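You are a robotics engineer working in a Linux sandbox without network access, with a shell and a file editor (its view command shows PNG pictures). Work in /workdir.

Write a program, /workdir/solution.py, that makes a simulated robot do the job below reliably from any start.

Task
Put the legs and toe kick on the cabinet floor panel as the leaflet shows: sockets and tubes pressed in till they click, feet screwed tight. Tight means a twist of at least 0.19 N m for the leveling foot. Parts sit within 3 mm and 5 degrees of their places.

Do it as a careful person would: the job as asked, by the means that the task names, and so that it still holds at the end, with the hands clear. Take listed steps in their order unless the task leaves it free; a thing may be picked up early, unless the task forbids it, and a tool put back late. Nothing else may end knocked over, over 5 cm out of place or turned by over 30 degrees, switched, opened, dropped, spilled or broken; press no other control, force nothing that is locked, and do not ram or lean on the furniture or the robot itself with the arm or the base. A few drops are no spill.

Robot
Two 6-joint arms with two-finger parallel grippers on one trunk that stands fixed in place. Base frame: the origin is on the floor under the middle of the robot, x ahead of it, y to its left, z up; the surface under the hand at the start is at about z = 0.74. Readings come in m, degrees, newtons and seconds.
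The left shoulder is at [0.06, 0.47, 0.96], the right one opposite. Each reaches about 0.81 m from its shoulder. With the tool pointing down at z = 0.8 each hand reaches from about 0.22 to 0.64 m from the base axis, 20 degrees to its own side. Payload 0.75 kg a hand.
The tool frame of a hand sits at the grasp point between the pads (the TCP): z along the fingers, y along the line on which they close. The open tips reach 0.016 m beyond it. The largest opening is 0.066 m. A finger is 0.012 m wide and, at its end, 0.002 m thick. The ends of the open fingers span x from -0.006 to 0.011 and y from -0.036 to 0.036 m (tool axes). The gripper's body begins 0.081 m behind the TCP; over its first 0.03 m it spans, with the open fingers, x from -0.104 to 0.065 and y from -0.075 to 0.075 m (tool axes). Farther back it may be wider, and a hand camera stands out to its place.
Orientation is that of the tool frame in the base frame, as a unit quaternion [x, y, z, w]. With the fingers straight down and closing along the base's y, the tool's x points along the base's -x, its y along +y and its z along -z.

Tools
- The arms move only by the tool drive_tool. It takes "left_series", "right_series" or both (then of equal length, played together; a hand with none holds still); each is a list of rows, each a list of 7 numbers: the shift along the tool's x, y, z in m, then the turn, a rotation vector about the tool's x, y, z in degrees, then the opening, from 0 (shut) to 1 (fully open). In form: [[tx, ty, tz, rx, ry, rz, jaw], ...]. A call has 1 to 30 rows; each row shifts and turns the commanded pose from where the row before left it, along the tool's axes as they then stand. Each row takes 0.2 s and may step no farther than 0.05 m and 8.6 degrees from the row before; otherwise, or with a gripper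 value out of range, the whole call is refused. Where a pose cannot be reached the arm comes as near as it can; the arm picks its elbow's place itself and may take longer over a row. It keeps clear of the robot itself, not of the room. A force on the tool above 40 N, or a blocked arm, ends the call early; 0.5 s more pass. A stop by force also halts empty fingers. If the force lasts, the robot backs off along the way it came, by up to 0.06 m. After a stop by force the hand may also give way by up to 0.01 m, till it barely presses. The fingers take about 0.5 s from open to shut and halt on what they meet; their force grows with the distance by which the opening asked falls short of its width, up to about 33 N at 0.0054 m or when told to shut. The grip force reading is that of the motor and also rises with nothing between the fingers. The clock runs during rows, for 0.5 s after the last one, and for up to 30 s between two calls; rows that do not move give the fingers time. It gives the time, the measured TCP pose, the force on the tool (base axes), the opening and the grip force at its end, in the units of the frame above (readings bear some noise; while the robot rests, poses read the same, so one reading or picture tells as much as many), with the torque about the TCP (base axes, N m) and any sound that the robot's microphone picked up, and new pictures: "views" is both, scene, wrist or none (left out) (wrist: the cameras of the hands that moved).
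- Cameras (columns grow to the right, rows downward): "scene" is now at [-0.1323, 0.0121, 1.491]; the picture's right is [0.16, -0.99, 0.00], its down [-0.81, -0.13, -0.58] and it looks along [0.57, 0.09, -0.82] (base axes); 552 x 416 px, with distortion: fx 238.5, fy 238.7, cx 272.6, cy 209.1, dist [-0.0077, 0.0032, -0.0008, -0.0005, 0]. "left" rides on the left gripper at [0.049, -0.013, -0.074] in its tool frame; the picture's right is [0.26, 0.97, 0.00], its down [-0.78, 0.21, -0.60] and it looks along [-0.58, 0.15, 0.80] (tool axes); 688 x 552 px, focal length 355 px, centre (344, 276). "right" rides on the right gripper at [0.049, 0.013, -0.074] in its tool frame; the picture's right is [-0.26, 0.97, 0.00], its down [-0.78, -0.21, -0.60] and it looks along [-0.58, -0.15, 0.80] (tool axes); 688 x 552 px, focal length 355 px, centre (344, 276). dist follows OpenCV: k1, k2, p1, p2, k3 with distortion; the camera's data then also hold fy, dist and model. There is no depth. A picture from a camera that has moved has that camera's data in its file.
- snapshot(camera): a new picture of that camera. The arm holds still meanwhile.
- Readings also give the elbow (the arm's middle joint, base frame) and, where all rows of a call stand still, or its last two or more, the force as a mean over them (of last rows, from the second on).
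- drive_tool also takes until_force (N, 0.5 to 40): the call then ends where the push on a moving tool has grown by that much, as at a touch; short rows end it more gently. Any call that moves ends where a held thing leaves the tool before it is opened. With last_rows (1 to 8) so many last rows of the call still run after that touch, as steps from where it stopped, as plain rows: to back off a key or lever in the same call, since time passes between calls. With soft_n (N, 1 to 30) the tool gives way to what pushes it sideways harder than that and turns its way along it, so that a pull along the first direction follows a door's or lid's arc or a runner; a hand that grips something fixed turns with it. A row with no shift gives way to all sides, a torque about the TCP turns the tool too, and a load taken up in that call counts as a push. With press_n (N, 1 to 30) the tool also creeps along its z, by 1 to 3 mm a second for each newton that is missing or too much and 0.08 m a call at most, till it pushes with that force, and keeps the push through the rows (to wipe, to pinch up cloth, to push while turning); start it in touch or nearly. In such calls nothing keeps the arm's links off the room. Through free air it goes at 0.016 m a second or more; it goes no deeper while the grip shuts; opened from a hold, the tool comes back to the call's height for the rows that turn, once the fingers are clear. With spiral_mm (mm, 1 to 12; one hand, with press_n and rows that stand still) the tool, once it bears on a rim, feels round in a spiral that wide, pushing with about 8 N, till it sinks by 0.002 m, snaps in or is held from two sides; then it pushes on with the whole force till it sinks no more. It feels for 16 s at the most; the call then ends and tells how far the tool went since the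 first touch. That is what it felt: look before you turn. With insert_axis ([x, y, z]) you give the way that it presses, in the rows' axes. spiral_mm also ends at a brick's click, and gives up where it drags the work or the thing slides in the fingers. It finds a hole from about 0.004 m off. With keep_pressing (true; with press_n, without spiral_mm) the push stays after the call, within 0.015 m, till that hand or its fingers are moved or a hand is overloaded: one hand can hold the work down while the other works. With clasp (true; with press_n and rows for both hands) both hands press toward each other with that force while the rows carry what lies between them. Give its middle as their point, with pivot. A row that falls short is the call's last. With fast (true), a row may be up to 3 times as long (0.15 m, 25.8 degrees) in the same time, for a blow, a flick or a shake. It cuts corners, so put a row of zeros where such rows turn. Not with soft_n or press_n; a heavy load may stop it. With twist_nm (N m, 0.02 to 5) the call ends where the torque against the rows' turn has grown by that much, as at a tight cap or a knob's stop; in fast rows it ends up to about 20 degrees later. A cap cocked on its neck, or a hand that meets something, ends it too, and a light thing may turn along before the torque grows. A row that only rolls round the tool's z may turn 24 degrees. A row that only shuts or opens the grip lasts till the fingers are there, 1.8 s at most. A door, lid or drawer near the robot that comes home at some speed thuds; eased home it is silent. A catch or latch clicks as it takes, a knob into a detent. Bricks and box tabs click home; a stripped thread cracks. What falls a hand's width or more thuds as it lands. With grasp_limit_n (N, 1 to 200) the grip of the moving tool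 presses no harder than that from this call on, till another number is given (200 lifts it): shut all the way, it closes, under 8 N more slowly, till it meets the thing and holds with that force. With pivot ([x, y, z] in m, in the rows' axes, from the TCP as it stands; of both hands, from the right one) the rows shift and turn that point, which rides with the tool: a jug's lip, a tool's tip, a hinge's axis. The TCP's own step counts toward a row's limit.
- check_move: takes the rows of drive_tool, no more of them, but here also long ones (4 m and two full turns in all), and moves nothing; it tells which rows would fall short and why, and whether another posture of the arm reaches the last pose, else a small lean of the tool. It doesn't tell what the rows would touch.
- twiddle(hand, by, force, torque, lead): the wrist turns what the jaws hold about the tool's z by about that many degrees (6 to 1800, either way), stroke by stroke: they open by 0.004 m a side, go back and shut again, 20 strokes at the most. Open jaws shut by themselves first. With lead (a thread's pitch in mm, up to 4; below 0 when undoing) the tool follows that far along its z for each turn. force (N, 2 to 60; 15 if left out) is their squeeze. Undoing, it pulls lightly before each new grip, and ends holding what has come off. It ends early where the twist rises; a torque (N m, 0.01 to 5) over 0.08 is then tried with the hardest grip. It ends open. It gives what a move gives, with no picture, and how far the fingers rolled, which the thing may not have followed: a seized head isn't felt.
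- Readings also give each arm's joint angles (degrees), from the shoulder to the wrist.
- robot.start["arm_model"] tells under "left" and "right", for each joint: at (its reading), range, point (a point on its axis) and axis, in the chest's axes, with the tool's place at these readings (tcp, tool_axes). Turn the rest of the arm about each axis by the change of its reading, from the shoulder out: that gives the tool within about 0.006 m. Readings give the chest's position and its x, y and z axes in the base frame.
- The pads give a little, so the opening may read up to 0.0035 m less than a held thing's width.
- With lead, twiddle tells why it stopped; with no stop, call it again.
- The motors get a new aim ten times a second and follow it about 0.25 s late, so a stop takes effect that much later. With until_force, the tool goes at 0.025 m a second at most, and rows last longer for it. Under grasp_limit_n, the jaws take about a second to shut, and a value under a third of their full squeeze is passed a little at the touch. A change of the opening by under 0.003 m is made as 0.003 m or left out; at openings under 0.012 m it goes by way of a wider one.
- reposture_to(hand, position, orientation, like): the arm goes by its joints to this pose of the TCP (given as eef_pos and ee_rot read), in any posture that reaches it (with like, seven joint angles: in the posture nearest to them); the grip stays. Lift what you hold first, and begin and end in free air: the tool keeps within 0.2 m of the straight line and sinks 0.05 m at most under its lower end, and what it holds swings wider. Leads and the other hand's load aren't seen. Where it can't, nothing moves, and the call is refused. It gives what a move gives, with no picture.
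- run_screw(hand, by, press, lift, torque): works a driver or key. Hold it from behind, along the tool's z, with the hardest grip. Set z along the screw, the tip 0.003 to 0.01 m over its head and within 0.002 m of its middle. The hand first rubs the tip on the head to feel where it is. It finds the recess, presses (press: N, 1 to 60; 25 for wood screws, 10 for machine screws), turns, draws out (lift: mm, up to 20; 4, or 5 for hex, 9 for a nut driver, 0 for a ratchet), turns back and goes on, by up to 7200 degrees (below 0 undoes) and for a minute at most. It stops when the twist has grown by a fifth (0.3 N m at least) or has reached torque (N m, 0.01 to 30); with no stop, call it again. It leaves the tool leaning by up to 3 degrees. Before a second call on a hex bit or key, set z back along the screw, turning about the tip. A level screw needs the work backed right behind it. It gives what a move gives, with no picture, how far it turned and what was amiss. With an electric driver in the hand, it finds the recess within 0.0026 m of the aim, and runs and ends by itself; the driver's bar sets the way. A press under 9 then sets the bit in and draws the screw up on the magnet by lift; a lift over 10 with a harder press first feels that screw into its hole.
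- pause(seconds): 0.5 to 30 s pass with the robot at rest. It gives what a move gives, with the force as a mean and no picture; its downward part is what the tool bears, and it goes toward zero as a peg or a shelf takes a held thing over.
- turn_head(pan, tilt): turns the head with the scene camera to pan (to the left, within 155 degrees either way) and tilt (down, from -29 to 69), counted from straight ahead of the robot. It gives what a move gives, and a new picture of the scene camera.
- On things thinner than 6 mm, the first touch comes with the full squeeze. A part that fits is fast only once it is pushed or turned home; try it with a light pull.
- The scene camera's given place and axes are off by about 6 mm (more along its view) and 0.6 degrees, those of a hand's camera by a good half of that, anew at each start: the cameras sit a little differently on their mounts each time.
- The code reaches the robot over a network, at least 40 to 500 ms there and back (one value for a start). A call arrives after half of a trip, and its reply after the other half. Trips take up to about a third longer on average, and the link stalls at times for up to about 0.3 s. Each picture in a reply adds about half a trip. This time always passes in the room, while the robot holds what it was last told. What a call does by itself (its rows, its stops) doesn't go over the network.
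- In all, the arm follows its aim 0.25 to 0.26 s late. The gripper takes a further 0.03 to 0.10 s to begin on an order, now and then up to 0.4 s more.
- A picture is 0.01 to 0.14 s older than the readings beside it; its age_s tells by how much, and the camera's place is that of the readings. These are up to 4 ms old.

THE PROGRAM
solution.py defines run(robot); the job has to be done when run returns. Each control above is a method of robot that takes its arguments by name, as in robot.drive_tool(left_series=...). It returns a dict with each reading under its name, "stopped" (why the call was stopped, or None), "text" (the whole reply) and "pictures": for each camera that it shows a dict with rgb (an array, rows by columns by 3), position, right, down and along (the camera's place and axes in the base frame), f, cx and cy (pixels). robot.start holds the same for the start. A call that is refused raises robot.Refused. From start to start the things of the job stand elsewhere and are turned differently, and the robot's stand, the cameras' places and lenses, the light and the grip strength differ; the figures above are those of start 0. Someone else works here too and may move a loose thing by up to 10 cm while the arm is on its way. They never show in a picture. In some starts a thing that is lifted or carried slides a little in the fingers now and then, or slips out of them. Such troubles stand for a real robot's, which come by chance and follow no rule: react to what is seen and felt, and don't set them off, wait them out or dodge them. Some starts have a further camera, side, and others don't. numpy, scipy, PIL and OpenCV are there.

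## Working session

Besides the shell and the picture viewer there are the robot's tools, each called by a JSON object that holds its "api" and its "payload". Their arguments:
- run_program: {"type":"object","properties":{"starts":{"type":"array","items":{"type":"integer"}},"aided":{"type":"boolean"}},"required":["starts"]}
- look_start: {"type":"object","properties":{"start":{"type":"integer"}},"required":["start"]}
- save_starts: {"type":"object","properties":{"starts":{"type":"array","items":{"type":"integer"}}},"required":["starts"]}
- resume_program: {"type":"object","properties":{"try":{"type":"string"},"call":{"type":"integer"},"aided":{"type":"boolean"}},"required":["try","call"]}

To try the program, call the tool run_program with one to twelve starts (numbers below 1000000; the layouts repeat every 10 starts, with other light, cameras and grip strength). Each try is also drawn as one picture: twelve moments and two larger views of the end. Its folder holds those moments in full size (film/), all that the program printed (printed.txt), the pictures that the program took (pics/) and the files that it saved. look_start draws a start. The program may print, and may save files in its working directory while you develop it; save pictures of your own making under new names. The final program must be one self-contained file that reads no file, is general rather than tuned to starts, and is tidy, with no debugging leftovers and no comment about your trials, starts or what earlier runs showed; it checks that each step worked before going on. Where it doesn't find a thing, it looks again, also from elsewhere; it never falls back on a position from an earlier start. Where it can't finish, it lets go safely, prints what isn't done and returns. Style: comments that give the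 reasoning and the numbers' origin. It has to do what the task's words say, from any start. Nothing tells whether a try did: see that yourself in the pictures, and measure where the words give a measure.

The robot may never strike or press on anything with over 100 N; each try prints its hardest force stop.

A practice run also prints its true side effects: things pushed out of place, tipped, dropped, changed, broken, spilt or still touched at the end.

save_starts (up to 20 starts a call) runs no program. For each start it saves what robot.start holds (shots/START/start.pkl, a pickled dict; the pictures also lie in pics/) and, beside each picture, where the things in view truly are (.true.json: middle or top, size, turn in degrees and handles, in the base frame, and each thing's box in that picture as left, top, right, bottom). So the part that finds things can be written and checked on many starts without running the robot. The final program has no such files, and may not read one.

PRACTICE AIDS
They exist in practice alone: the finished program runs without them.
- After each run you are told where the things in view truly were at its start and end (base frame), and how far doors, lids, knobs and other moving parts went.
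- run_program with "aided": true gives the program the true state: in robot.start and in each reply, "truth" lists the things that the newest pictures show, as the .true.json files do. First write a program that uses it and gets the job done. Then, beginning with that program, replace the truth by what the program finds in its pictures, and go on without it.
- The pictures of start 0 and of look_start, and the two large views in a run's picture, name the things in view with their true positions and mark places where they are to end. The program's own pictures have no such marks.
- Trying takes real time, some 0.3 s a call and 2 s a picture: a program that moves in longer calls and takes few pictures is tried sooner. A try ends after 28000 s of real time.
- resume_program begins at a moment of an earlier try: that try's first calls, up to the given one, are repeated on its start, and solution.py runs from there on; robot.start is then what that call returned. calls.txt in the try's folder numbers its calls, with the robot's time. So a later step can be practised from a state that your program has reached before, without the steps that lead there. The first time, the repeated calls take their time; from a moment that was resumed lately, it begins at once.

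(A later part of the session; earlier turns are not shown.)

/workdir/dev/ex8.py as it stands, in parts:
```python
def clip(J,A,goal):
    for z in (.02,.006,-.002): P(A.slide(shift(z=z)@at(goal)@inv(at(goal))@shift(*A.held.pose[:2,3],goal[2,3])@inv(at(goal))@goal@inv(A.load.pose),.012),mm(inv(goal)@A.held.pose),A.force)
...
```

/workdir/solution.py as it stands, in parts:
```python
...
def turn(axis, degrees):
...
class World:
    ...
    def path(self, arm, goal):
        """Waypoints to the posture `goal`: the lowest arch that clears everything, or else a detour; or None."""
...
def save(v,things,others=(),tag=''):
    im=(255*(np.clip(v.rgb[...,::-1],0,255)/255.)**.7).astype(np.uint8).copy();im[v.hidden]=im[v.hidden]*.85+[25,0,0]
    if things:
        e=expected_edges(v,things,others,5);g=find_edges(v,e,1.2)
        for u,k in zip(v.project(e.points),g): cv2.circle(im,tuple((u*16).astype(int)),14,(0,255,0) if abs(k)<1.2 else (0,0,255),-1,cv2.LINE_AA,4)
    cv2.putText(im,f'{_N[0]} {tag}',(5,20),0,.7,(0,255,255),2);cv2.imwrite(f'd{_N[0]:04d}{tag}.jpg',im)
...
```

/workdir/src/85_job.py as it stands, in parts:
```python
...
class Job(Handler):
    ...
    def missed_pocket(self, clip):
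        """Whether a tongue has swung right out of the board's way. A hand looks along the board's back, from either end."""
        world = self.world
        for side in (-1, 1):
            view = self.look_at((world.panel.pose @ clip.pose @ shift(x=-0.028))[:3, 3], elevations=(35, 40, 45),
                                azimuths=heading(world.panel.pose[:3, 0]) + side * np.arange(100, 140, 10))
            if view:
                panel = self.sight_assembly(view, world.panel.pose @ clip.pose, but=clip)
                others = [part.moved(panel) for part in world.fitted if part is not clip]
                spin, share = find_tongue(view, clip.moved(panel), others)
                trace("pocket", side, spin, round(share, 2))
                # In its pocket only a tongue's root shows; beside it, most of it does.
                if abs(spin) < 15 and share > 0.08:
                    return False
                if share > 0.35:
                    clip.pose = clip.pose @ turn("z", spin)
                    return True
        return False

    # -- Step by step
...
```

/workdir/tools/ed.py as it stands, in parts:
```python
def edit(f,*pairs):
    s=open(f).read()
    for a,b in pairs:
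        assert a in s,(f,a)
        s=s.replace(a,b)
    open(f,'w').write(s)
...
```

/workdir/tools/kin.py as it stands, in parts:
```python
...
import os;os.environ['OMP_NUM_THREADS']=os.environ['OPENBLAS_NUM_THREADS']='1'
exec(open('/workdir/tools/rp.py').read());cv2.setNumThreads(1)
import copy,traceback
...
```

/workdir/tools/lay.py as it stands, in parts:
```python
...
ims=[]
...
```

View /tmp/m.png

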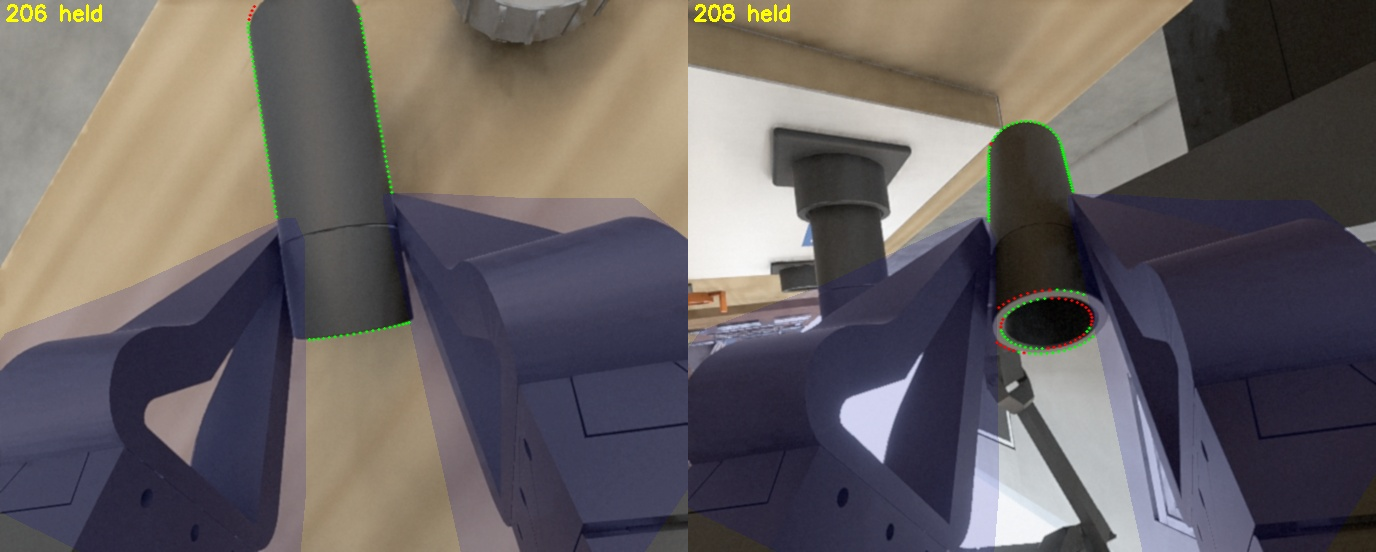

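```bash
cd /workdir && cat > /tmp/e4.py <<'EOF'
import sys; sys.path.insert(0,'/workdir/tools')
from ed import *
edit('src/85_job.py',
 ('''                    clip.pose = clip.pose @ turn("z", spin)
                    return True
        return False
''','''                    clip.pose = clip.pose @ turn("z", spin)
                    return True
        return False    # it pointed to the front just before, and shows nowhere else
'''),
 ('''                # In its pocket only a tongue's root shows; beside it, most of it does.
''','''                # In its pocket only a tongue's root shows, a quarter of it; outside, half of it or more.
'''))
EOF
python3 /tmp/e4.py; python3 tools/build.py && md5sum solution.py && cp solution.py final_v2.py && grep -n "def check_board" -A44 solution.py; (timeout 200 python3 tools/kin.py 0 6 > /tmp/k1.txt 2>&1 &) ; timeout 200 python3 tools/kin.py 6 12 > /tmp/k2.txt 2>&1; sleep 5; cut -c1-100 /tmp/k1.txt /tmp/k2.txt
```

```text
unused var edges eye
2560 lines; longest 129 ; over 130: 0
f6a82ae4426e8f95cf113b98c5eea888  solution.py
2403:    def check_board(self, seat):
2404-        """Tells whether the board hangs. Beside a tongue instead of on it, a pocket would hold it 8 mm off."""
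2405-        world = self.world
2406-        for arm in self.arms:
2407-            self.park(arm)
2408-        self.take_back()
2409-        board = world.loose[-1]
2410-        pose = self.sight_board(board, board.pose, [0.005, 0.005, 0.001, 0.3, 0.3, 1], steps(0.012, 0.002, span(2, 1)))
2411-        board.pose = level(pose, PANEL_Z)
2412-        pockets = np.array([[0, -0.135, 0], [0, 0.135, 0]])
2413-        misses = apply(inv(world.panel.pose @ seat.pose) @ board.pose, pockets) - pockets
2414-        if np.abs(misses).max() > 0.0035:
2415-            return False
2416-        world.fitted.append(world.loose.pop().moved(inv(world.panel.pose)))
2417-        if any(self.missed_pocket(part) for part in world.fitted if part.kind is CLIP):
2418-            self.take_back()
2419-            return False
2420-        return True
2421-
2422-    def missed_pocket(self, clip):
2423-        """Whether a tongue has swung right out of the board's way. A hand looks along the board's back, from either end."""
2424-        world = self.world
2425-        for side in (-1, 1):
2426-            view = self.look_at((world.panel.pose @ clip.pose @ shift(x=-0.028))[:3, 3], elevations=(35, 40, 45),
2427-                                azimuths=heading(world.panel.pose[:3, 0]) + side * np.arange(100, 140, 10))
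2428-            if view:
2429-                panel = self.sight_assembly(view, world.panel.pose @ clip.pose, but=clip)
2430-                others = [part.moved(panel) for part in world.fitted if part is not clip]
2431-                spin, share = find_tongue(view, clip.moved(panel), others)
2432-                # In its pocket only a tongue's root shows, a quarter of it; outside, half of it or more.
2433-                if abs(spin) < 15 and share > 0.08:
2434-                    return False
2435-                if share > 0.35:
2436-                    clip.pose = clip.pose @ turn("z", spin)
2437-                    return True
2438-        return False    # it pointed to the front just before, and shows nowhere else
2439-
2440-    # -- Step by step
2441-
2442-    def plan(self, parts, seat):
2443-        world = self.world
2444-        goal, rise = world.panel.pose @ seat.pose, ENTRY[seat.kind] - HOME[seat.kind] + HOVER[seat.kind]
2445-        if not parts:
2446-            raise Trouble(f"no {seat.kind.name} is to be found")
2447-        if seat.kind is BOARD:
0 OK n 21 19s p-1:0.25 p-1:0.33
1 OK n 20 13s 4:dim-tube0@sight_part<examine p-1:0.31
2 OK n 22 15s p-1:0.14 p-1:0.17
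3 OK n 18 14s 4:dim-tube0@sight_part<examine 6:dim-tube0@sight_part<examine p-1:0.25 p-1:0.28
4 OK n 22 14s p-1:0.31
5 OK n 21 20s 0:dim-panel0@sight_assembly<sight_part<examine 0:dim-socket0@sight_part<examine p-1:0.
6 OK n 22 20s 4:dim-tube0@sight_part<examine p-1:0.19 p-1:0.22
7 OK n 20 13s p-1:0.31
8 OK n 22 21s p-1:0.31
9 OK n 20 15s p-1:0.31 p-1:0.22
10 OK n 22 17s p-1:0.28
11 OK n 22 17s p-1:0.31
```

{"api": "run_program", "payload": {"starts": [1010,1011,1012,1013,1014,1015,1016,1017,1018,1019], "aided": false}}

```text
start 1010: the program ran to its end; ended at 1440 s after 940 calls; force stops 0; side effects: none; picture: runs/037_start1010/film.png
truly, at the start (base frame, m): cabinet floor panel middle [0.362, 0.261, 0.749], turned -87.0 degrees; toe kick clip middle [0.559, 0.536, 0.757], turned 7.0 degrees; toe kick clip middle [0.522, 0.626, 0.757], turned 150.0 degrees; toe kick board middle [0.54, 0.238, 0.789], turned -92.0 degrees; leg socket middle [0.41, 0.617, 0.759], turned 141.0 degrees; leg tube middle [0.46, -0.125, 0.755], turned 24.0 degrees; leveling foot middle [0.285, -0.077, 0.757], turned -24.0 degrees; leg socket middle [0.478, 0.515, 0.759], turned -111.0 degrees; leg tube middle [0.378, -0.062, 0.755], turned 160.0 degrees; leveling foot middle [0.295, -0.193, 0.757], turned -67.0 degrees; leg socket middle [0.294, 0.515, 0.759], turned -70.0 degrees; leg tube middle [0.618, 0.068, 0.755], turned -102.0 degrees; leveling foot middle [0.67, 0.21, 0.757], turned 82.0 degrees; leg socket middle [0.299, 0.673, 0.759], turned -129.0 degrees; leg tube middle [0.628, -0.092, 0.755], turned 179.0 degrees; leveling foot middle [0.283, 0.008, 0.757], turned -122.0 degrees
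truly, at the end (base frame, m): cabinet floor panel middle [0.359, 0.262, 0.749], turned -87.0 degrees; toe kick clip middle [0.278, 0.394, 0.803], turned -87.0 degrees; toe kick clip middle [0.292, 0.123, 0.803], turned -86.0 degrees; toe kick board middle [0.251, 0.255, 0.807], turned -87.0 degrees; leg socket middle [0.447, 0.132, 0.766], turned 93.0 degrees; leg tube middle [0.3, 0.124, 0.806], turned -161.0 degrees; leveling foot middle [0.433, 0.401, 0.845], turned 25.0 degrees; leg socket middle [0.3, 0.124, 0.766], turned -177.0 degrees; leg tube middle [0.447, 0.132, 0.806], turned 123.0 degrees; leveling foot middle [0.3, 0.124, 0.845], turned -138.0 degrees; leg socket middle [0.286, 0.394, 0.766], turned -87.0 degrees; leg tube middle [0.433, 0.401, 0.806], turned -147.0 degrees; leveling foot middle [0.286, 0.394, 0.845], turned -140.0 degrees; leg socket middle [0.433, 0.401, 0.766], turned -177.0 degrees; leg tube middle [0.286, 0.394, 0.806], turned -102.0 degrees; leveling foot middle [0.447, 0.132, 0.845], turned -103.0 degrees
The legs and the toe kick are on.

start 1011: the program ran to its end; ended at 2085 s after 1231 calls; force stops 0; side effects: none; picture: runs/037_start1011/film.png
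truly, at the start (base frame, m): cabinet floor panel middle [0.425, 0.2, 0.749], turned -90.0 degrees; toe kick clip middle [0.309, 0.465, 0.757], turned -108.0 degrees; toe kick clip middle [0.41, 0.454, 0.757], turned -57.0 degrees; toe kick board middle [0.642, 0.173, 0.789], turned -100.0 degrees; leg socket middle [0.445, 0.597, 0.759], turned 78.0 degrees; leg tube middle [0.324, -0.242, 0.755], turned -22.0 degrees; leveling foot middle [0.537, -0.167, 0.757], turned -157.0 degrees; leg socket middle [0.296, 0.552, 0.759], turned -86.0 degrees; leg tube middle [0.335, -0.078, 0.755], turned 76.0 degrees; leveling foot middle [0.407, -0.239, 0.757], turned 152.0 degrees; leg socket middle [0.56, 0.485, 0.759], turned 61.0 degrees; leg tube middle [0.425, -0.141, 0.755], turned -96.0 degrees; leveling foot middle [0.533, -0.077, 0.757], turned 31.0 degrees; leg socket middle [0.325, 0.688, 0.759], turned 153.0 degrees; leg tube middle [0.57, -0.279, 0.755], turned -113.0 degrees; leveling foot middle [0.639, -0.138, 0.757], turned -89.0 degrees
truly, at the end (base frame, m): cabinet floor panel middle [0.423, 0.202, 0.749], turned -90.0 degrees; toe kick clip middle [0.348, 0.337, 0.803], turned -91.0 degrees; toe kick board middle [0.313, 0.205, 0.807], turned -90.0 degrees; leg tube middle [0.357, 0.337, 0.806], turned -150.0 degrees; leveling foot middle [0.504, 0.066, 0.845], turned 158.0 degrees; leg socket middle [0.357, 0.337, 0.766], turned -90.0 degrees; leg tube middle [0.505, 0.336, 0.806], turned -147.0 degrees; leveling foot middle [0.505, 0.336, 0.845], turned -161.0 degrees; leg socket middle [0.504, 0.066, 0.766], turned 0.0 degrees; leg tube middle [0.356, 0.067, 0.806], turned -165.0 degrees; leveling foot middle [0.356, 0.067, 0.845], turned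 45.0 degrees; leg socket middle [0.505, 0.336, 0.766], turned 90.0 degrees; leg tube middle [0.504, 0.066, 0.806], turned 118.0 degrees; leveling foot middle [0.357, 0.337, 0.845], turned 31.0 degrees
While fitting the tube at the rear right: the tube is not where it was
The legs and the toe kick are on.

start 1012: the program ran to its end; ended at 2533 s after 1322 calls; force stops 0; side effects: none; picture: runs/037_start1012/film.png
truly, at the start (base frame, m): cabinet floor panel middle [0.416, 0.133, 0.749], turned -92.0 degrees; toe kick clip middle [0.385, 0.479, 0.757], turned -2.0 degrees; toe kick clip middle [0.434, 0.601, 0.757], turned -79.0 degrees; toe kick board middle [0.613, 0.223, 0.789], turned -84.0 degrees; leg socket middle [0.322, 0.388, 0.759], turned -13.0 degrees; leg tube middle [0.675, -0.247, 0.755], turned -21.0 degrees; leveling foot middle [0.412, -0.125, 0.757], turned -76.0 degrees; leg socket middle [0.299, 0.483, 0.759], turned 61.0 degrees; leg tube middle [0.599, -0.349, 0.755], turned -107.0 degrees; leveling foot middle [0.634, -0.142, 0.757], turned 113.0 degrees; leg socket middle [0.477, 0.469, 0.759], turned 83.0 degrees; leg tube middle [0.636, -0.047, 0.755], turned -104.0 degrees; leveling foot middle [0.545, -0.162, 0.757], turned -128.0 degrees; leg socket middle [0.561, 0.485, 0.759], turned 168.0 degrees; leg tube middle [0.467, -0.268, 0.755], turned 58.0 degrees; leveling foot middle [0.311, -0.202, 0.757], turned -27.0 degrees
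truly, at the end (base frame, m): cabinet floor panel middle [0.412, 0.136, 0.749], turned -92.0 degrees; toe kick clip middle [0.342, 0.273, 0.803], turned -91.0 degrees; toe kick board middle [0.304, 0.14, 0.807], turned -91.0 degrees; leg tube middle [0.342, 0.003, 0.806], turned 164.0 degrees; leveling foot middle [0.342, 0.003, 0.845], turned -78.0 degrees; leg socket middle [0.35, 0.273, 0.766], turned -2.0 degrees; leg tube middle [0.49, -0.001, 0.806], turned 178.0 degrees; leveling foot middle [0.35, 0.273, 0.845], turned 139.0 degrees; leg socket middle [0.498, 0.269, 0.766], turned 88.0 degrees; leg tube middle [0.35, 0.273, 0.806], turned 164.0 degrees; leveling foot middle [0.49, -0.001, 0.845], turned -115.0 degrees; leg socket middle [0.49, -0.001, 0.766], turned 178.0 degrees; leg tube middle [0.498, 0.269, 0.806], turned -121.0 degrees; leveling foot middle [0.498, 0.269, 0.845], turned 0.0 degrees
The legs and the toe kick are on.

start 1013: the program ran to its end; ended at 1829 s after 1070 calls; force stops 0; side effects: none; picture: runs/037_start1013/film.png
truly, at the start (base frame, m): cabinet floor panel middle [0.406, 0.228, 0.749], turned -91.0 degrees; toe kick clip middle [0.587, 0.629, 0.757], turned -155.0 degrees; toe kick clip middle [0.587, 0.463, 0.757], turned -3.0 degrees; toe kick board middle [0.636, 0.148, 0.789], turned -98.0 degrees; leg socket middle [0.333, 0.523, 0.759], turned -90.0 degrees; leg tube middle [0.387, -0.009, 0.755], turned 85.0 degrees; leveling foot middle [0.534, -0.025, 0.757], turned 161.0 degrees; leg socket middle [0.293, 0.652, 0.759], turned -78.0 degrees; leg tube middle [0.312, -0.285, 0.755], turned 59.0 degrees; leveling foot middle [0.352, -0.11, 0.757], turned -99.0 degrees; leg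 socket middle [0.429, 0.504, 0.759], turned -153.0 degrees; leg tube middle [0.466, -0.126, 0.755], turned -178.0 degrees; leveling foot middle [0.623, -0.119, 0.757], turned -153.0 degrees; leg socket middle [0.42, 0.593, 0.759], turned -107.0 degrees; leg tube middle [0.445, -0.251, 0.755], turned 69.0 degrees; leveling foot middle [0.614, -0.238, 0.757], turned 110.0 degrees
truly, at the end (base frame, m): cabinet floor panel middle [0.402, 0.229, 0.749], turned -91.0 degrees; toe kick clip middle [0.332, 0.366, 0.803], turned -91.0 degrees; toe kick clip middle [0.326, 0.096, 0.803], turned -91.0 degrees; toe kick board middle [0.295, 0.231, 0.807], turned -91.0 degrees; leg socket middle [0.488, 0.362, 0.766], turned -91.0 degrees; leg tube middle [0.34, 0.366, 0.806], turned -136.0 degrees; leveling foot middle [0.333, 0.096, 0.845], turned 175.0 degrees; leg socket middle [0.333, 0.096, 0.766], turned 179.0 degrees; leg tube middle [0.481, 0.092, 0.806], turned 163.0 degrees; leveling foot middle [0.481, 0.092, 0.845], turned -84.0 degrees; leg socket middle [0.481, 0.092, 0.766], turned 179.0 degrees; leg tube middle [0.333, 0.096, 0.806], turned -166.0 degrees; leveling foot middle [0.34, 0.366, 0.845], turned -32.0 degrees; leg socket middle [0.34, 0.366, 0.766], turned -91.0 degrees; leg tube middle [0.488, 0.362, 0.806], turned -150.0 degrees; leveling foot middle [0.488, 0.362, 0.845], turned -145.0 degrees
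While fitting the socket at the rear right: the socket is not where it was
The legs and the toe kick are on.

start 1014: the program ran to its end; ended at 2082 s after 1166 calls; force stops 0; side effects: none; picture: runs/037_start1014/film.png
truly, at the start (base frame, m): cabinet floor panel middle [0.419, 0.224, 0.749], turned -91.0 degrees; toe kick clip middle [0.584, 0.487, 0.757], turned 70.0 degrees; toe kick clip middle [0.476, 0.654, 0.757], turned -71.0 degrees; toe kick board middle [0.659, 0.174, 0.789], turned 88.0 degrees; leg socket middle [0.294, 0.499, 0.759], turned 173.0 degrees; leg tube middle [0.317, -0.077, 0.755], turned 1.0 degrees; leveling foot middle [0.438, -0.028, 0.757], turned 90.0 degrees; leg socket middle [0.385, 0.468, 0.759], turned 170.0 degrees; leg tube middle [0.567, -0.157, 0.755], turned 52.0 degrees; leveling foot middle [0.375, -0.191, 0.757], turned -173.0 degrees; leg socket middle [0.492, 0.5, 0.759], turned 173.0 degrees; leg tube middle [0.398, -0.106, 0.755], turned 71.0 degrees; leveling foot middle [0.574, -0.244, 0.757], turned -3.0 degrees; leg socket middle [0.367, 0.686, 0.759], turned 164.0 degrees; leg tube middle [0.391, -0.293, 0.755], turned -84.0 degrees; leveling foot middle [0.673, -0.181, 0.757], turned 78.0 degrees
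truly, at the end (base frame, m): cabinet floor panel middle [0.414, 0.226, 0.749], turned -92.0 degrees; toe kick clip middle [0.346, 0.363, 0.803], turned -92.0 degrees; toe kick clip middle [0.336, 0.093, 0.803], turned -92.0 degrees; toe kick board middle [0.306, 0.229, 0.807], turned -92.0 degrees; leg socket middle [0.353, 0.363, 0.766], turned 178.0 degrees; leg tube middle [0.501, 0.358, 0.806], turned 163.0 degrees; leveling foot middle [0.492, 0.088, 0.845], turned 72.0 degrees; leg socket middle [0.501, 0.358, 0.766], turned 178.0 degrees; leg tube middle [0.353, 0.363, 0.806], turned -137.0 degrees; leveling foot middle [0.501, 0.358, 0.845], turned -129.0 degrees; leg socket middle [0.492, 0.088, 0.766], turned 88.0 degrees; leg tube middle [0.492, 0.088, 0.806], turned 119.0 degrees; leveling foot middle [0.344, 0.093, 0.845], turned 26.0 degrees; leg socket middle [0.344, 0.093, 0.766], turned 88.0 degrees; leg tube middle [0.344, 0.093, 0.806], turned -47.0 degrees; leveling foot middle [0.353, 0.363, 0.845], turned -163.0 degrees
While fitting the tube at the front right: the tube lies the other way round
The legs and the toe kick are on.

start 1015: the program ran to its end; ended at 2787 s after 1452 calls; force stops 0; side effects: none; picture: runs/037_start1015/film.png
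truly, at the start (base frame, m): cabinet floor panel middle [0.425, 0.1, 0.749], turned -90.0 degrees; toe kick clip middle [0.679, 0.095, 0.757], turned 115.0 degrees; toe kick clip middle [0.505, 0.495, 0.757], turned -78.0 degrees; toe kick board middle [0.601, 0.1, 0.789], turned -90.0 degrees; leg socket middle [0.406, 0.459, 0.759], turned -68.0 degrees; leg tube middle [0.462, -0.247, 0.755], turned -152.0 degrees; leveling foot middle [0.553, -0.201, 0.757], turned -149.0 degrees; leg socket middle [0.328, 0.37, 0.759], turned -160.0 degrees; leg tube middle [0.351, -0.124, 0.755], turned 80.0 degrees; leveling foot middle [0.656, -0.146, 0.757], turned -42.0 degrees; leg socket middle [0.393, 0.608, 0.759], turned 96.0 degrees; leg tube middle [0.355, -0.179, 0.755], turned -111.0 degrees; leveling foot middle [0.331, -0.25, 0.757], turned -71.0 degrees; leg socket middle [0.538, 0.415, 0.759], turned 1.0 degrees; leg tube middle [0.351, -0.337, 0.755], turned 103.0 degrees; leveling foot middle [0.513, -0.375, 0.757], turned 39.0 degrees
truly, at the end (base frame, m): cabinet floor panel middle [0.421, 0.093, 0.749], turned -93.0 degrees; toe kick clip middle [0.354, 0.232, 0.803], turned -92.0 degrees; toe kick board middle [0.314, 0.097, 0.807], turned -92.0 degrees; leg socket middle [0.509, 0.224, 0.766], turned -93.0 degrees; leg tube middle [0.497, -0.046, 0.806], turned 178.0 degrees; leveling foot middle [0.497, -0.046, 0.845], turned -137.0 degrees; leg socket middle [0.362, 0.231, 0.767], turned 177.0 degrees; leg tube middle [0.349, -0.039, 0.806], turned -47.0 degrees; leveling foot middle [0.361, 0.231, 0.846], turned 0.0 degrees; leg tube middle [0.361, 0.231, 0.806], turned 103.0 degrees; leveling foot middle [0.349, -0.039, 0.845], turned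 -74.0 degrees; leg socket middle [0.497, -0.046, 0.767], turned -93.0 degrees; leg tube middle [0.509, 0.224, 0.806], turned -168.0 degrees; leveling foot middle [0.509, 0.224, 0.845], turned 37.0 degrees
While fitting the clip at the front left: the clip keeps sliding in the fingers
While fitting the clip at the front left: the clip can't be made out in the fingers
While fitting the clip at the front left: the clip can't be made out in the fingers
The legs and the toe kick are on.

start 1016: the program ran to its end; ended at 2064 s after 1269 calls; force stops 0; side effects: none; picture: runs/037_start1016/film.png
truly, at the start (base frame, m): cabinet floor panel middle [0.421, 0.151, 0.749], turned -90.0 degrees; toe kick clip middle [0.557, 0.438, 0.757], turned -74.0 degrees; toe kick clip middle [0.505, 0.579, 0.757], turned 149.0 degrees; toe kick board middle [0.651, 0.098, 0.789], turned 105.0 degrees; leg socket middle [0.333, 0.639, 0.759], turned -50.0 degrees; leg tube middle [0.53, -0.3, 0.755], turned -68.0 degrees; leveling foot middle [0.519, -0.093, 0.757], turned 87.0 degrees; leg socket middle [0.314, 0.436, 0.759], turned -130.0 degrees; leg tube middle [0.38, -0.198, 0.755], turned 87.0 degrees; leveling foot middle [0.405, -0.103, 0.757], turned 130.0 degrees; leg socket middle [0.443, 0.417, 0.759], turned -61.0 degrees; leg tube middle [0.333, -0.282, 0.755], turned 124.0 degrees; leveling foot middle [0.579, -0.177, 0.757], turned 161.0 degrees; leg socket middle [0.413, 0.535, 0.759], turned -50.0 degrees; leg tube middle [0.409, -0.282, 0.755], turned -41.0 degrees; leveling foot middle [0.48, -0.218, 0.757], turned -121.0 degrees
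truly, at the end (base frame, m): cabinet floor panel middle [0.418, 0.153, 0.749], turned -89.0 degrees; toe kick clip middle [0.343, 0.287, 0.803], turned -89.0 degrees; toe kick board middle [0.31, 0.151, 0.807], turned -89.0 degrees; leg tube middle [0.498, 0.289, 0.806], turned 144.0 degrees; leveling foot middle [0.35, 0.287, 0.845], turned 164.0 degrees; leg socket middle [0.35, 0.287, 0.766], turned -179.0 degrees; leg tube middle [0.501, 0.019, 0.806], turned -120.0 degrees; leveling foot middle [0.498, 0.289, 0.845], turned 161.0 degrees; leg socket middle [0.501, 0.019, 0.766], turned 1.0 degrees; leg tube middle [0.353, 0.017, 0.806], turned -135.0 degrees; leveling foot middle [0.501, 0.019, 0.845], turned 146.0 degrees; leg socket middle [0.498, 0.289, 0.766], turned -89.0 degrees; leg tube middle [0.35, 0.287, 0.806], turned -164.0 degrees; leveling foot middle [0.353, 0.017, 0.845], turned -90.0 degrees
The legs and the toe kick are on.

start 1017: the program ran to its end; ended at 1873 s after 1144 calls; force stops 0; side effects: none; picture: runs/037_start1017/film.png
truly, at the start (base frame, m): cabinet floor panel middle [0.425, 0.2, 0.749], turned -90.0 degrees; toe kick clip middle [0.61, 0.52, 0.757], turned 58.0 degrees; toe kick clip middle [0.516, 0.547, 0.757], turned 170.0 degrees; toe kick board middle [0.691, 0.175, 0.789], turned -88.0 degrees; leg socket middle [0.329, 0.517, 0.759], turned -111.0 degrees; leg tube middle [0.389, -0.041, 0.755], turned 137.0 degrees; leveling foot middle [0.5, -0.036, 0.757], turned 89.0 degrees; leg socket middle [0.419, 0.536, 0.759], turned 160.0 degrees; leg tube middle [0.521, -0.127, 0.755], turned 158.0 degrees; leveling foot middle [0.366, -0.238, 0.757], turned -143.0 degrees;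 leg socket middle [0.658, 0.601, 0.759], turned 92.0 degrees; leg tube middle [0.62, 0.054, 0.755], turned -120.0 degrees; leveling foot middle [0.493, -0.291, 0.757], turned -84.0 degrees; leg socket middle [0.455, 0.656, 0.759], turned 33.0 degrees; leg tube middle [0.334, -0.148, 0.755], turned 131.0 degrees; leveling foot middle [0.669, -0.175, 0.757], turned 119.0 degrees
truly, at the end (base frame, m): cabinet floor panel middle [0.421, 0.2, 0.749], turned -90.0 degrees; toe kick clip middle [0.347, 0.334, 0.803], turned -90.0 degrees; toe kick board middle [0.313, 0.2, 0.807], turned -90.0 degrees; leg socket middle [0.355, 0.335, 0.767], turned -180.0 degrees; leveling foot middle [0.503, 0.065, 0.845], turned 60.0 degrees; leg tube middle [0.354, 0.335, 0.806], turned -150.0 degrees; leveling foot middle [0.355, 0.065, 0.845], turned -144.0 degrees; leg socket middle [0.503, 0.065, 0.766], turned 0.0 degrees; leg tube middle [0.503, 0.065, 0.806], turned -74.0 degrees; leveling foot middle [0.503, 0.335, 0.845], turned -33.0 degrees; leg socket middle [0.503, 0.335, 0.767], turned 0.0 degrees; leg tube middle [0.503, 0.335, 0.806], turned -147.0 degrees; leveling foot middle [0.354, 0.335, 0.846], turned -116.0 degrees
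The legs and the toe kick are on.

start 1018: the program ran to its end; ended at 2071 s after 1208 calls; force stops 0; side effects: none; picture: runs/037_start1018/film.png
truly, at the start (base frame, m): cabinet floor panel middle [0.356, 0.166, 0.749], turned -92.0 degrees; toe kick clip middle [0.515, 0.488, 0.757], turned 120.0 degrees; toe kick clip middle [0.254, 0.49, 0.757], turned 86.0 degrees; toe kick board middle [0.54, 0.154, 0.789], turned -89.0 degrees; leg socket middle [0.312, 0.412, 0.759], turned -110.0 degrees; leg tube middle [0.576, -0.173, 0.755], turned -143.0 degrees; leveling foot middle [0.459, -0.167, 0.757], turned -66.0 degrees; leg socket middle [0.359, 0.526, 0.759], turned 109.0 degrees; leg tube middle [0.449, -0.072, 0.755], turned -107.0 degrees; leveling foot middle [0.285, -0.135, 0.757], turned 11.0 degrees; leg socket middle [0.406, 0.412, 0.759], turned 111.0 degrees; leg tube middle [0.664, 0.066, 0.755], turned 133.0 degrees; leveling foot middle [0.3, -0.298, 0.757], turned -117.0 degrees; leg socket middle [0.487, 0.572, 0.759], turned 107.0 degrees; leg tube middle [0.515, -0.268, 0.755], turned 96.0 degrees; leveling foot middle [0.51, -0.34, 0.757], turned 158.0 degrees
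truly, at the end (base frame, m): cabinet floor panel middle [0.346, 0.166, 0.749], turned -93.0 degrees; toe kick clip middle [0.264, 0.036, 0.803], turned -93.0 degrees; toe kick clip middle [0.28, 0.306, 0.803], turned -94.0 degrees; toe kick board middle [0.238, 0.172, 0.807], turned -93.0 degrees; leg socket middle [0.288, 0.305, 0.766], turned -93.0 degrees; leg tube middle [0.272, 0.035, 0.806], turned -123.0 degrees; leveling foot middle [0.42, 0.029, 0.846], turned -69.0 degrees; leg socket middle [0.436, 0.296, 0.766], turned 177.0 degrees; leg tube middle [0.42, 0.028, 0.806], turned -168.0 degrees; leveling foot middle [0.436, 0.296, 0.845], turned 52.0 degrees; leg tube middle [0.288, 0.305, 0.806], turned -106.0 degrees; leveling foot middle [0.288, 0.305, 0.845], turned -61.0 degrees; leg socket middle [0.42, 0.027, 0.767], turned 87.0 degrees; leg tube middle [0.436, 0.296, 0.806], turned 147.0 degrees; leveling foot middle [0.272, 0.035, 0.845], turned -144.0 degrees
While fitting the socket at the rear left: the socket is not where it was
The legs and the toe kick are on.

start 1019: the program ran to its end; ended at 1842 s after 1094 calls; force stops 0; side effects: none; picture: runs/037_start1019/film.png
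truly, at the start (base frame, m): cabinet floor panel middle [0.357, 0.359, 0.749], turned -89.0 degrees; toe kick clip middle [0.568, 0.667, 0.757], turned 0.0 degrees; toe kick clip middle [0.373, 0.682, 0.757], turned -22.0 degrees; toe kick board middle [0.53, 0.251, 0.789], turned -90.0 degrees; leg socket middle [0.469, 0.697, 0.759], turned -83.0 degrees; leg tube middle [0.324, 0.039, 0.755], turned 46.0 degrees; leveling foot middle [0.445, -0.067, 0.757], turned 15.0 degrees; leg socket middle [0.257, 0.727, 0.759], turned -57.0 degrees; leg tube middle [0.669, 0.045, 0.755], turned 80.0 degrees; leveling foot middle [0.627, 0.126, 0.757], turned 165.0 degrees; leg socket middle [0.433, 0.799, 0.759], turned 70.0 degrees; leg tube middle [0.576, -0.033, 0.755], turned -91.0 degrees; leveling foot middle [0.644, 0.329, 0.757], turned -57.0 degrees; leg socket middle [0.483, 0.615, 0.759], turned 85.0 degrees; leg tube middle [0.43, 0.107, 0.755], turned -101.0 degrees; leveling foot middle [0.56, -0.136, 0.757], turned 1.0 degrees
truly, at the end (base frame, m): cabinet floor panel middle [0.351, 0.361, 0.749], turned -89.0 degrees; toe kick clip middle [0.275, 0.494, 0.803], turned -89.0 degrees; toe kick clip middle [0.279, 0.225, 0.803], turned -89.0 degrees; toe kick board middle [0.243, 0.358, 0.807], turned -89.0 degrees; leg socket middle [0.431, 0.497, 0.766], turned -89.0 degrees; leg tube middle [0.431, 0.497, 0.806], turned -123.0 degrees; leveling foot middle [0.431, 0.497, 0.845], turned -120.0 degrees; leg socket middle [0.283, 0.495, 0.766], turned 1.0 degrees; leg tube middle [0.283, 0.495, 0.806], turned -48.0 degrees; leveling foot middle [0.287, 0.225, 0.845], turned -71.0 degrees; leg socket middle [0.435, 0.227, 0.766], turned 1.0 degrees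; leg tube middle [0.287, 0.225, 0.806], turned -149.0 degrees; leveling foot middle [0.435, 0.227, 0.845], turned -66.0 degrees; leg tube middle [0.435, 0.227, 0.806], turned 151.0 degrees; leveling foot middle [0.283, 0.495, 0.845], turned 93.0 degrees
While fitting the socket at the front left: the socket does not go in
The legs and the toe kick are on.
```

```bash
cd /workdir && md5sum solution.py final_v2.py; cat > tools/endv.py <<'EOF'
# endv.py RUN STARTS... : the hand's last two views (behind the board)
import sys,glob,cv2,numpy as np
run=sys.argv[1];ims=[]
for s in sys.argv[2:]:
    d=f'/workdir/runs/{run}_start{s}/pics/';fs=sorted(glob.glob(d+'*.png'),key=lambda f:int(f.split('/')[-1].split('_')[0]))
    for f in [f for f in fs if 'scene' not in f][-2:]:
        im=(255*(cv2.imread(f)/255.)**.7).astype(np.uint8)[20:340,180:500].copy();cv2.putText(im,s+' '+f.split('/')[-1][:-4],(5,20),0,.6,(0,255,255),2);ims.append(im)
cv2.imwrite('/tmp/m.png',np.vstack([np.hstack(ims[i:i+4]) for i in range(0,len(ims),4)]))
EOF
python3 tools/endv.py 037 1010 1011 1012 1013 1014 1015 1016 1017 1018 1019; ls runs/037_start1015/pics | wc -l
```

```text
f6a82ae4426e8f95cf113b98c5eea888  solution.py
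f6a82ae4426e8f95cf113b98c5eea888  final_v2.py
408
```

View /tmp/m.png

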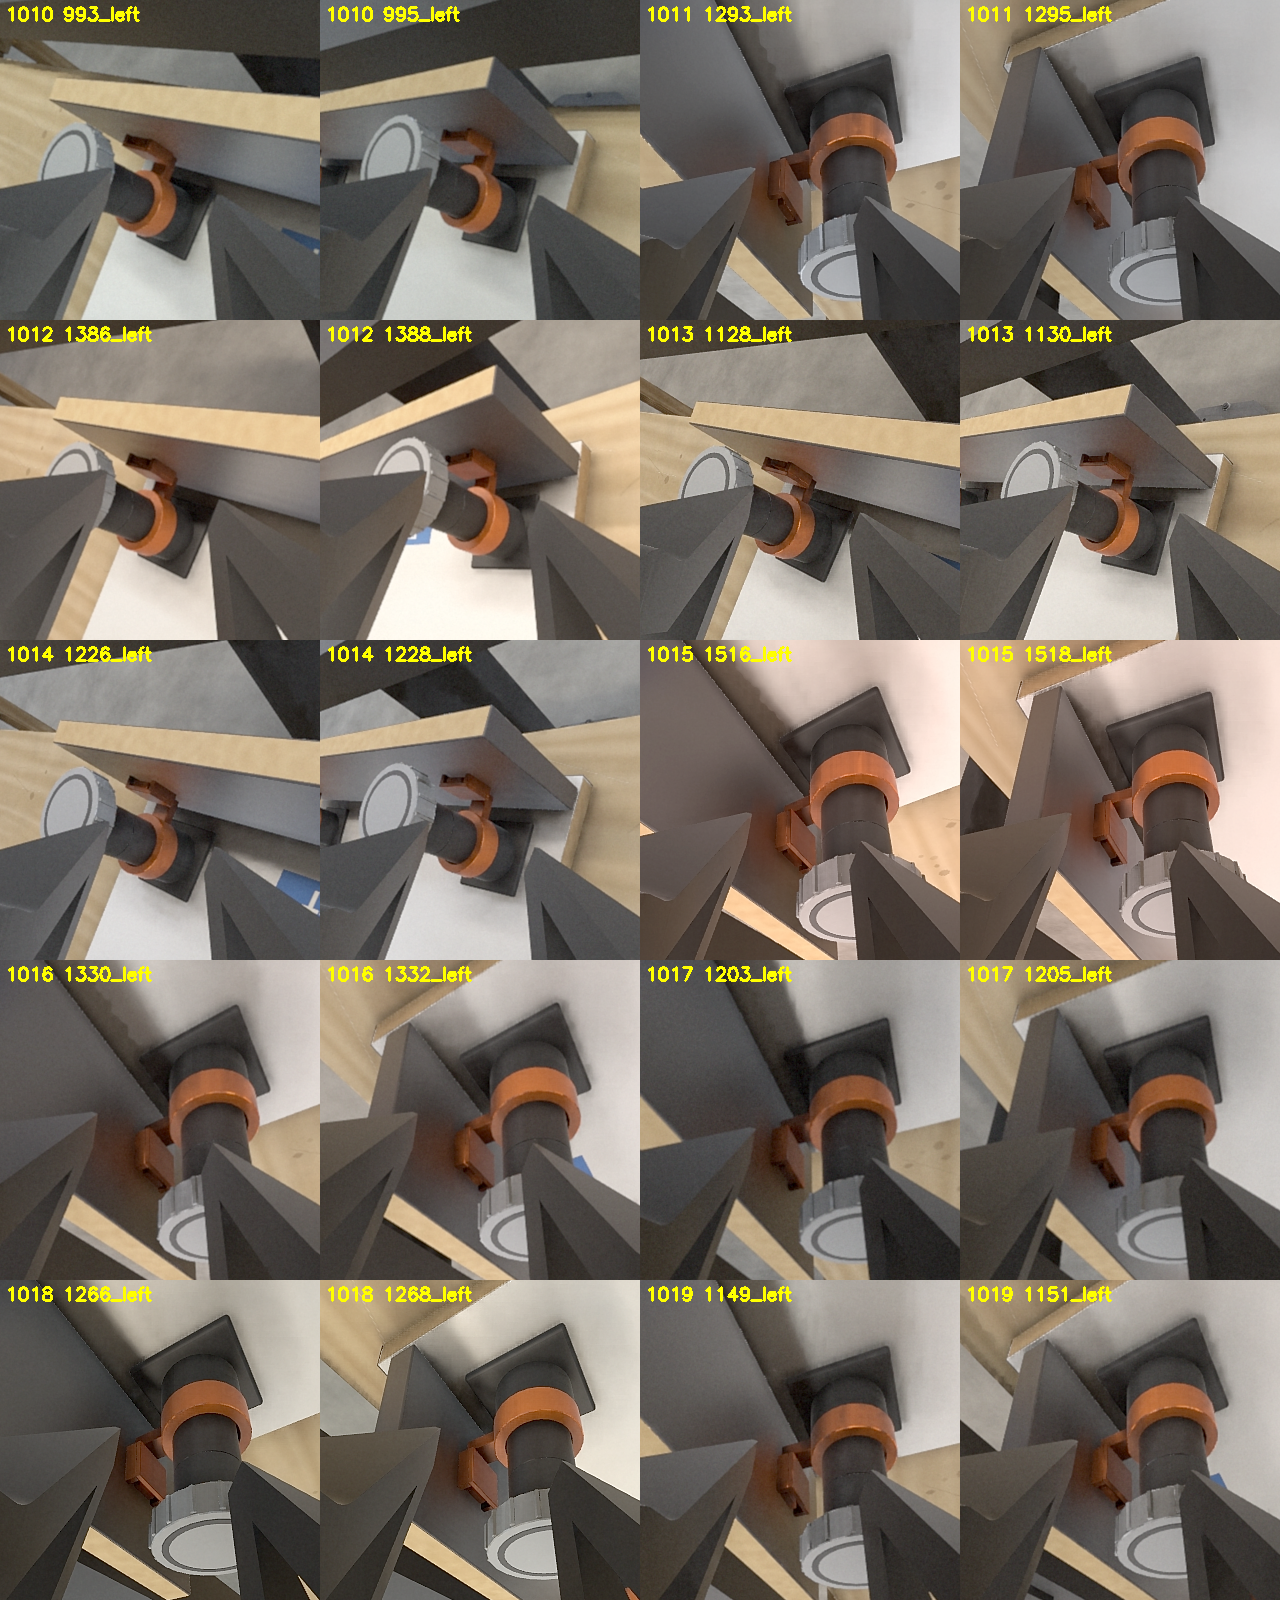

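```bash
cd /workdir; md5sum solution.py final_v2.py; wc -l solution.py; ls runs | tail -15; echo; cat runs/037_start1015/printed.txt; echo; ls runs/037_start1015; ls runs/037_start1015/pics | wc -l
```

```text
f6a82ae4426e8f95cf113b98c5eea888  solution.py
f6a82ae4426e8f95cf113b98c5eea888  final_v2.py
2559 solution.py
036_start151
036_start152
036_start153
036_start154
036_start155
037_start1010
037_start1011
037_start1012
037_start1013
037_start1014
037_start1015
037_start1016
037_start1017
037_start1018
037_start1019

While fitting the clip at the front left: the clip keeps sliding in the fingers
While fitting the clip at the front left: the clip can't be made out in the fingers
While fitting the clip at the front left: the clip can't be made out in the fingers
The legs and the toe kick are on.

calls.txt
film
film.png
pics
printed.txt
solution.py
408
```

```bash
cd /workdir; for d in runs/037_start10*; do [ -d "$d" ] && { echo "== $d"; cat $d/printed.txt | cut -c1-220; }; done; echo; grep -n -i -E "thud|left the tool|slip" runs/037_start10*/calls.txt | cut -c1-260 | head -40
```

```text
== runs/037_start1010
The legs and the toe kick are on.
== runs/037_start1011
While fitting the tube at the rear right: the tube is not where it was
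The legs and the toe kick are on.
== runs/037_start1012
The legs and the toe kick are on.
== runs/037_start1013
While fitting the socket at the rear right: the socket is not where it was
The legs and the toe kick are on.
== runs/037_start1014
While fitting the tube at the front right: the tube lies the other way round
The legs and the toe kick are on.
== runs/037_start1015
While fitting the clip at the front left: the clip keeps sliding in the fingers
While fitting the clip at the front left: the clip can't be made out in the fingers
While fitting the clip at the front left: the clip can't be made out in the fingers
The legs and the toe kick are on.
== runs/037_start1016
The legs and the toe kick are on.
== runs/037_start1017
The legs and the toe kick are on.
== runs/037_start1018
While fitting the socket at the rear left: the socket is not where it was
The legs and the toe kick are on.
== runs/037_start1019
While fitting the socket at the front left: the socket does not go in
The legs and the toe kick are on.
```

```bash
cd /workdir; head -5 runs/037_start1015/calls.txt | cut -c1-300; wc -l runs/037_start1015/calls.txt; ls runs/037_start1015/pics | head -8; grep -n "keeps sliding\|made out in the fingers" solution.py
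```

```text
1 5.8 s drive_tool
2 9.8 s drive_tool
3 11.3 s turn_head
4 17.3 s drive_tool
5 17.6 s snapshot
1452 runs/037_start1015/calls.txt
000_left.json
000_left.png
000_right.json
000_right.png
000_scene.json
000_scene.png
004_scene.json
004_scene.png
1882:            raise Trouble(f"the {part.kind.name} can't be made out in the fingers")
1901:        raise Trouble(f"the {arm.load.kind.name} keeps sliding in the fingers")
```

```bash
cd /workdir; ls runs/037_start1015/pics | grep png | tr '\n' ' '; echo; cut -c1-110 runs/037_start1015/calls.txt | awk 'NR%1==0' | grep -n -i -E "twiddle|spiral|reposture" | head -60
```

```text
000_left.png 000_right.png 000_scene.png 004_scene.png 007_left.png 009_left.png 013_left.png 017_left.png 021_left.png 025_left.png 030_right.png 033_right.png 037_right.png 040_right.png 043_right.png 046_right.png 050_scene.png 052_left.png 055_left.png 057_left.png 061_right.png 064_right.png 066_right.png 069_right.png 071_right.png 074_right.png 079_left.png 086_left.png 089_left.png 1001_left.png 1024_left.png 1041_left.png 104_left.png 1065_left.png 106_left.png 1079_left.png 1106_left.png 1109_left.png 1123_left.png 1126_right.png 112_left.png 1131_right.png 1133_right.png 1141_right.png 1144_right.png 114_left.png 1161_right.png 1168_right.png 1175_right.png 1187_right.png 1194_right.png 1201_right.png 1216_right.png 1255_right.png 1282_right.png 1286_right.png 1305_right.png 1307_right.png 1313_right.png 1315_right.png 131_left.png 1322_left.png 1328_left.png 1330_left.png 1338_left.png 133_left.png 1340_left.png 1354_left.png 1361_left.png 1368_left.png 1375_left.png 1387_left.png 139_left.png 1411_left.png 1418_left.png 141_left.png 1441_left.png 1444_left.png 1463_left.png 1465_left.png 1467_left.png 1474_left.png 1476_left.png 1483_left.png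 1485_scene.png 1486_left.png 1491_left.png 1492_scene.png 1494_left.png 1495_scene.png 1497_left.png 1498_left.png 1499_scene.png 1514_scene.png 1516_left.png 1518_left.png 155_left.png 167_left.png 169_left.png 174_left.png 177_left.png 191_left.png 193_scene.png 194_left.png 201_left.png 202_scene.png 204_left.png 205_scene.png 213_right.png 220_right.png 222_right.png 236_right.png 238_right.png 244_right.png 246_right.png 254_left.png 260_left.png 262_left.png 277_left.png 280_right.png 286_right.png 288_right.png 294_right.png 300_right.png 302_right.png 315_right.png 318_right.png 323_right.png 326_right.png 335_left.png 340_left.png 342_left.png 355_left.png 357_left.png 362_left.png 364_left.png 370_left.png 377_left.png 379_left.png 384_left.png 387_left.png 389_left.png 392_left.png 395_left.png 404_scene.png 406_left.png 409_left.png 414_left.png 416_left.png 418_left.png 428_left.png 434_left.png 436_left.png 444_left.png 446_left.png 457_left.png 463_left.png 465_left.png 472_left.png 474_left.png 484_left.png 490_left.png 492_left.png 502_left.png 504_left.png 513_scene.png 515_left.png 521_left.png 523_left.png 532_left.png 538_left.png 542_right.png 548_right.png 550_right.png 558_right.png 560_right.png 583_right.png 600_right.png 607_right.png 624_right.png 632_right.png 649_right.png 662_right.png 674_right.png 708_right.png 742_right.png 767_right.png 792_right.png 820_right.png 844_right.png 864_right.png 868_right.png 886_right.png 888_right.png 894_right.png 896_right.png 903_left.png 909_left.png 912_left.png 920_left.png 922_left.png 935_left.png 968_left.png 980_left.png 
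```

```bash
cd /workdir; python3 - <<'E'
from PIL import Image, ImageDraw
import glob,re,os
fs=sorted(glob.glob('runs/037_start1015/pics/*.png'),key=lambda f:int(os.path.basename(f).split('_')[0]))
sel=[f for f in fs if 355<=int(os.path.basename(f).split('_')[0])<=538]
print(len(sel))
W,H=275,220
cols=7
rows=(len(sel)+cols-1)//cols
M=Image.new('RGB',(cols*W,rows*H))
for i,f in enumerate(sel):
    im=Image.open(f).convert('RGB').resize((W,H))
    ImageDraw.Draw(im).text((4,4),os.path.basename(f),fill=(255,0,0))
    M.paste(im,((i%cols)*W,(i//cols)*H))
M.save('/tmp/m1015.png')
E
sed -n 1865,1905p solution.py
```

```text
39
            frame = part.pose @ shift(*apply(inv(arm.load.pose), PADS[None])[0])
            slides = grid([0], span(0.02, 0.002), span(0.036, 0.002), span(24, 1), [0], [0])
            pose = self.sight_board(part, frame, [0.001, 0.01, 0.015, 5, 0.5, 0.5], slides)
            arm.load = replace(part, pose=inv(tool) @ pose)
            return view
        frame = part.pose @ shift(z=apply(inv(arm.load.pose), PADS[None])[0, 2])
        frame = frame @ turn("z", heading(tool[:3, 1] @ frame[:3, :3]) - 90)
        # A wide search for edges may be led astray by what lies behind the part.
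        fits = [fit([view], [part], others, frame, [0.002, 0.0007, 0.003, 0.5, 2, 2], scales)
                for scales in ((10, 5, 2.5, 1.5), (3, 2, 1.5))]
        slides = grid(span(0.018, 0.0015), [0], span(0.018, 0.0015), [0], span(6, 3), [0])
        for lean in span(90, 15) if max(result.share for result in fits) < 0.7 else []:
            tipping = frame @ turn("y", lean) @ inv(frame)
            wider = search([view], [part.moved(tipping)], others, tipping @ frame, [0.008, 0.0007, 0.008, 0.5, 6, 4], slides, 5)
            fits.append(replace(wider, move=wider.move @ tipping))
        seen = with_tongue(view, part, others, max(fits, key=lambda result: result.merit))
        if seen.share < 0.45:
            raise Trouble(f"the {part.kind.name} can't be made out in the fingers")
        part = part.moved(seen.move)
        swapped = part.kind is TUBE and check_ends(view, part, others)
        arm.load = part.moved(inv(tool))
        if swapped:
            raise Trouble("the tube is held the wrong way round")
        return view

    def bring(self, arm, place, height):
        """Carry the load to this height over a place, and return the view from there."""
        for _ in range(3):
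            before, T = arm.load.pose, place @ inv(arm.load.pose)
            if (table_room(T, arm.gap) < -0.004 or hand_room(T, arm.gap, self.world.things()) < -0.003
                    or arm.slack(arm.joints(T)) < -2):
                raise Trouble(f"the {arm.load.kind.name} has slid too far in the fingers")
            self.travel(arm, arm.joints(shift(z=height) @ T))
            view = self.inspect(arm)
            if norm(apply(arm.load.pose, arm.load.kind.corners) - apply(before, arm.load.kind.corners)).max() < 0.007:
                return view
        raise Trouble(f"the {arm.load.kind.name} keeps sliding in the fingers")

    def let_go(self, arm, width):
        """Open as far as there is room round something this wide, and back off."""
        arm.load = None
```

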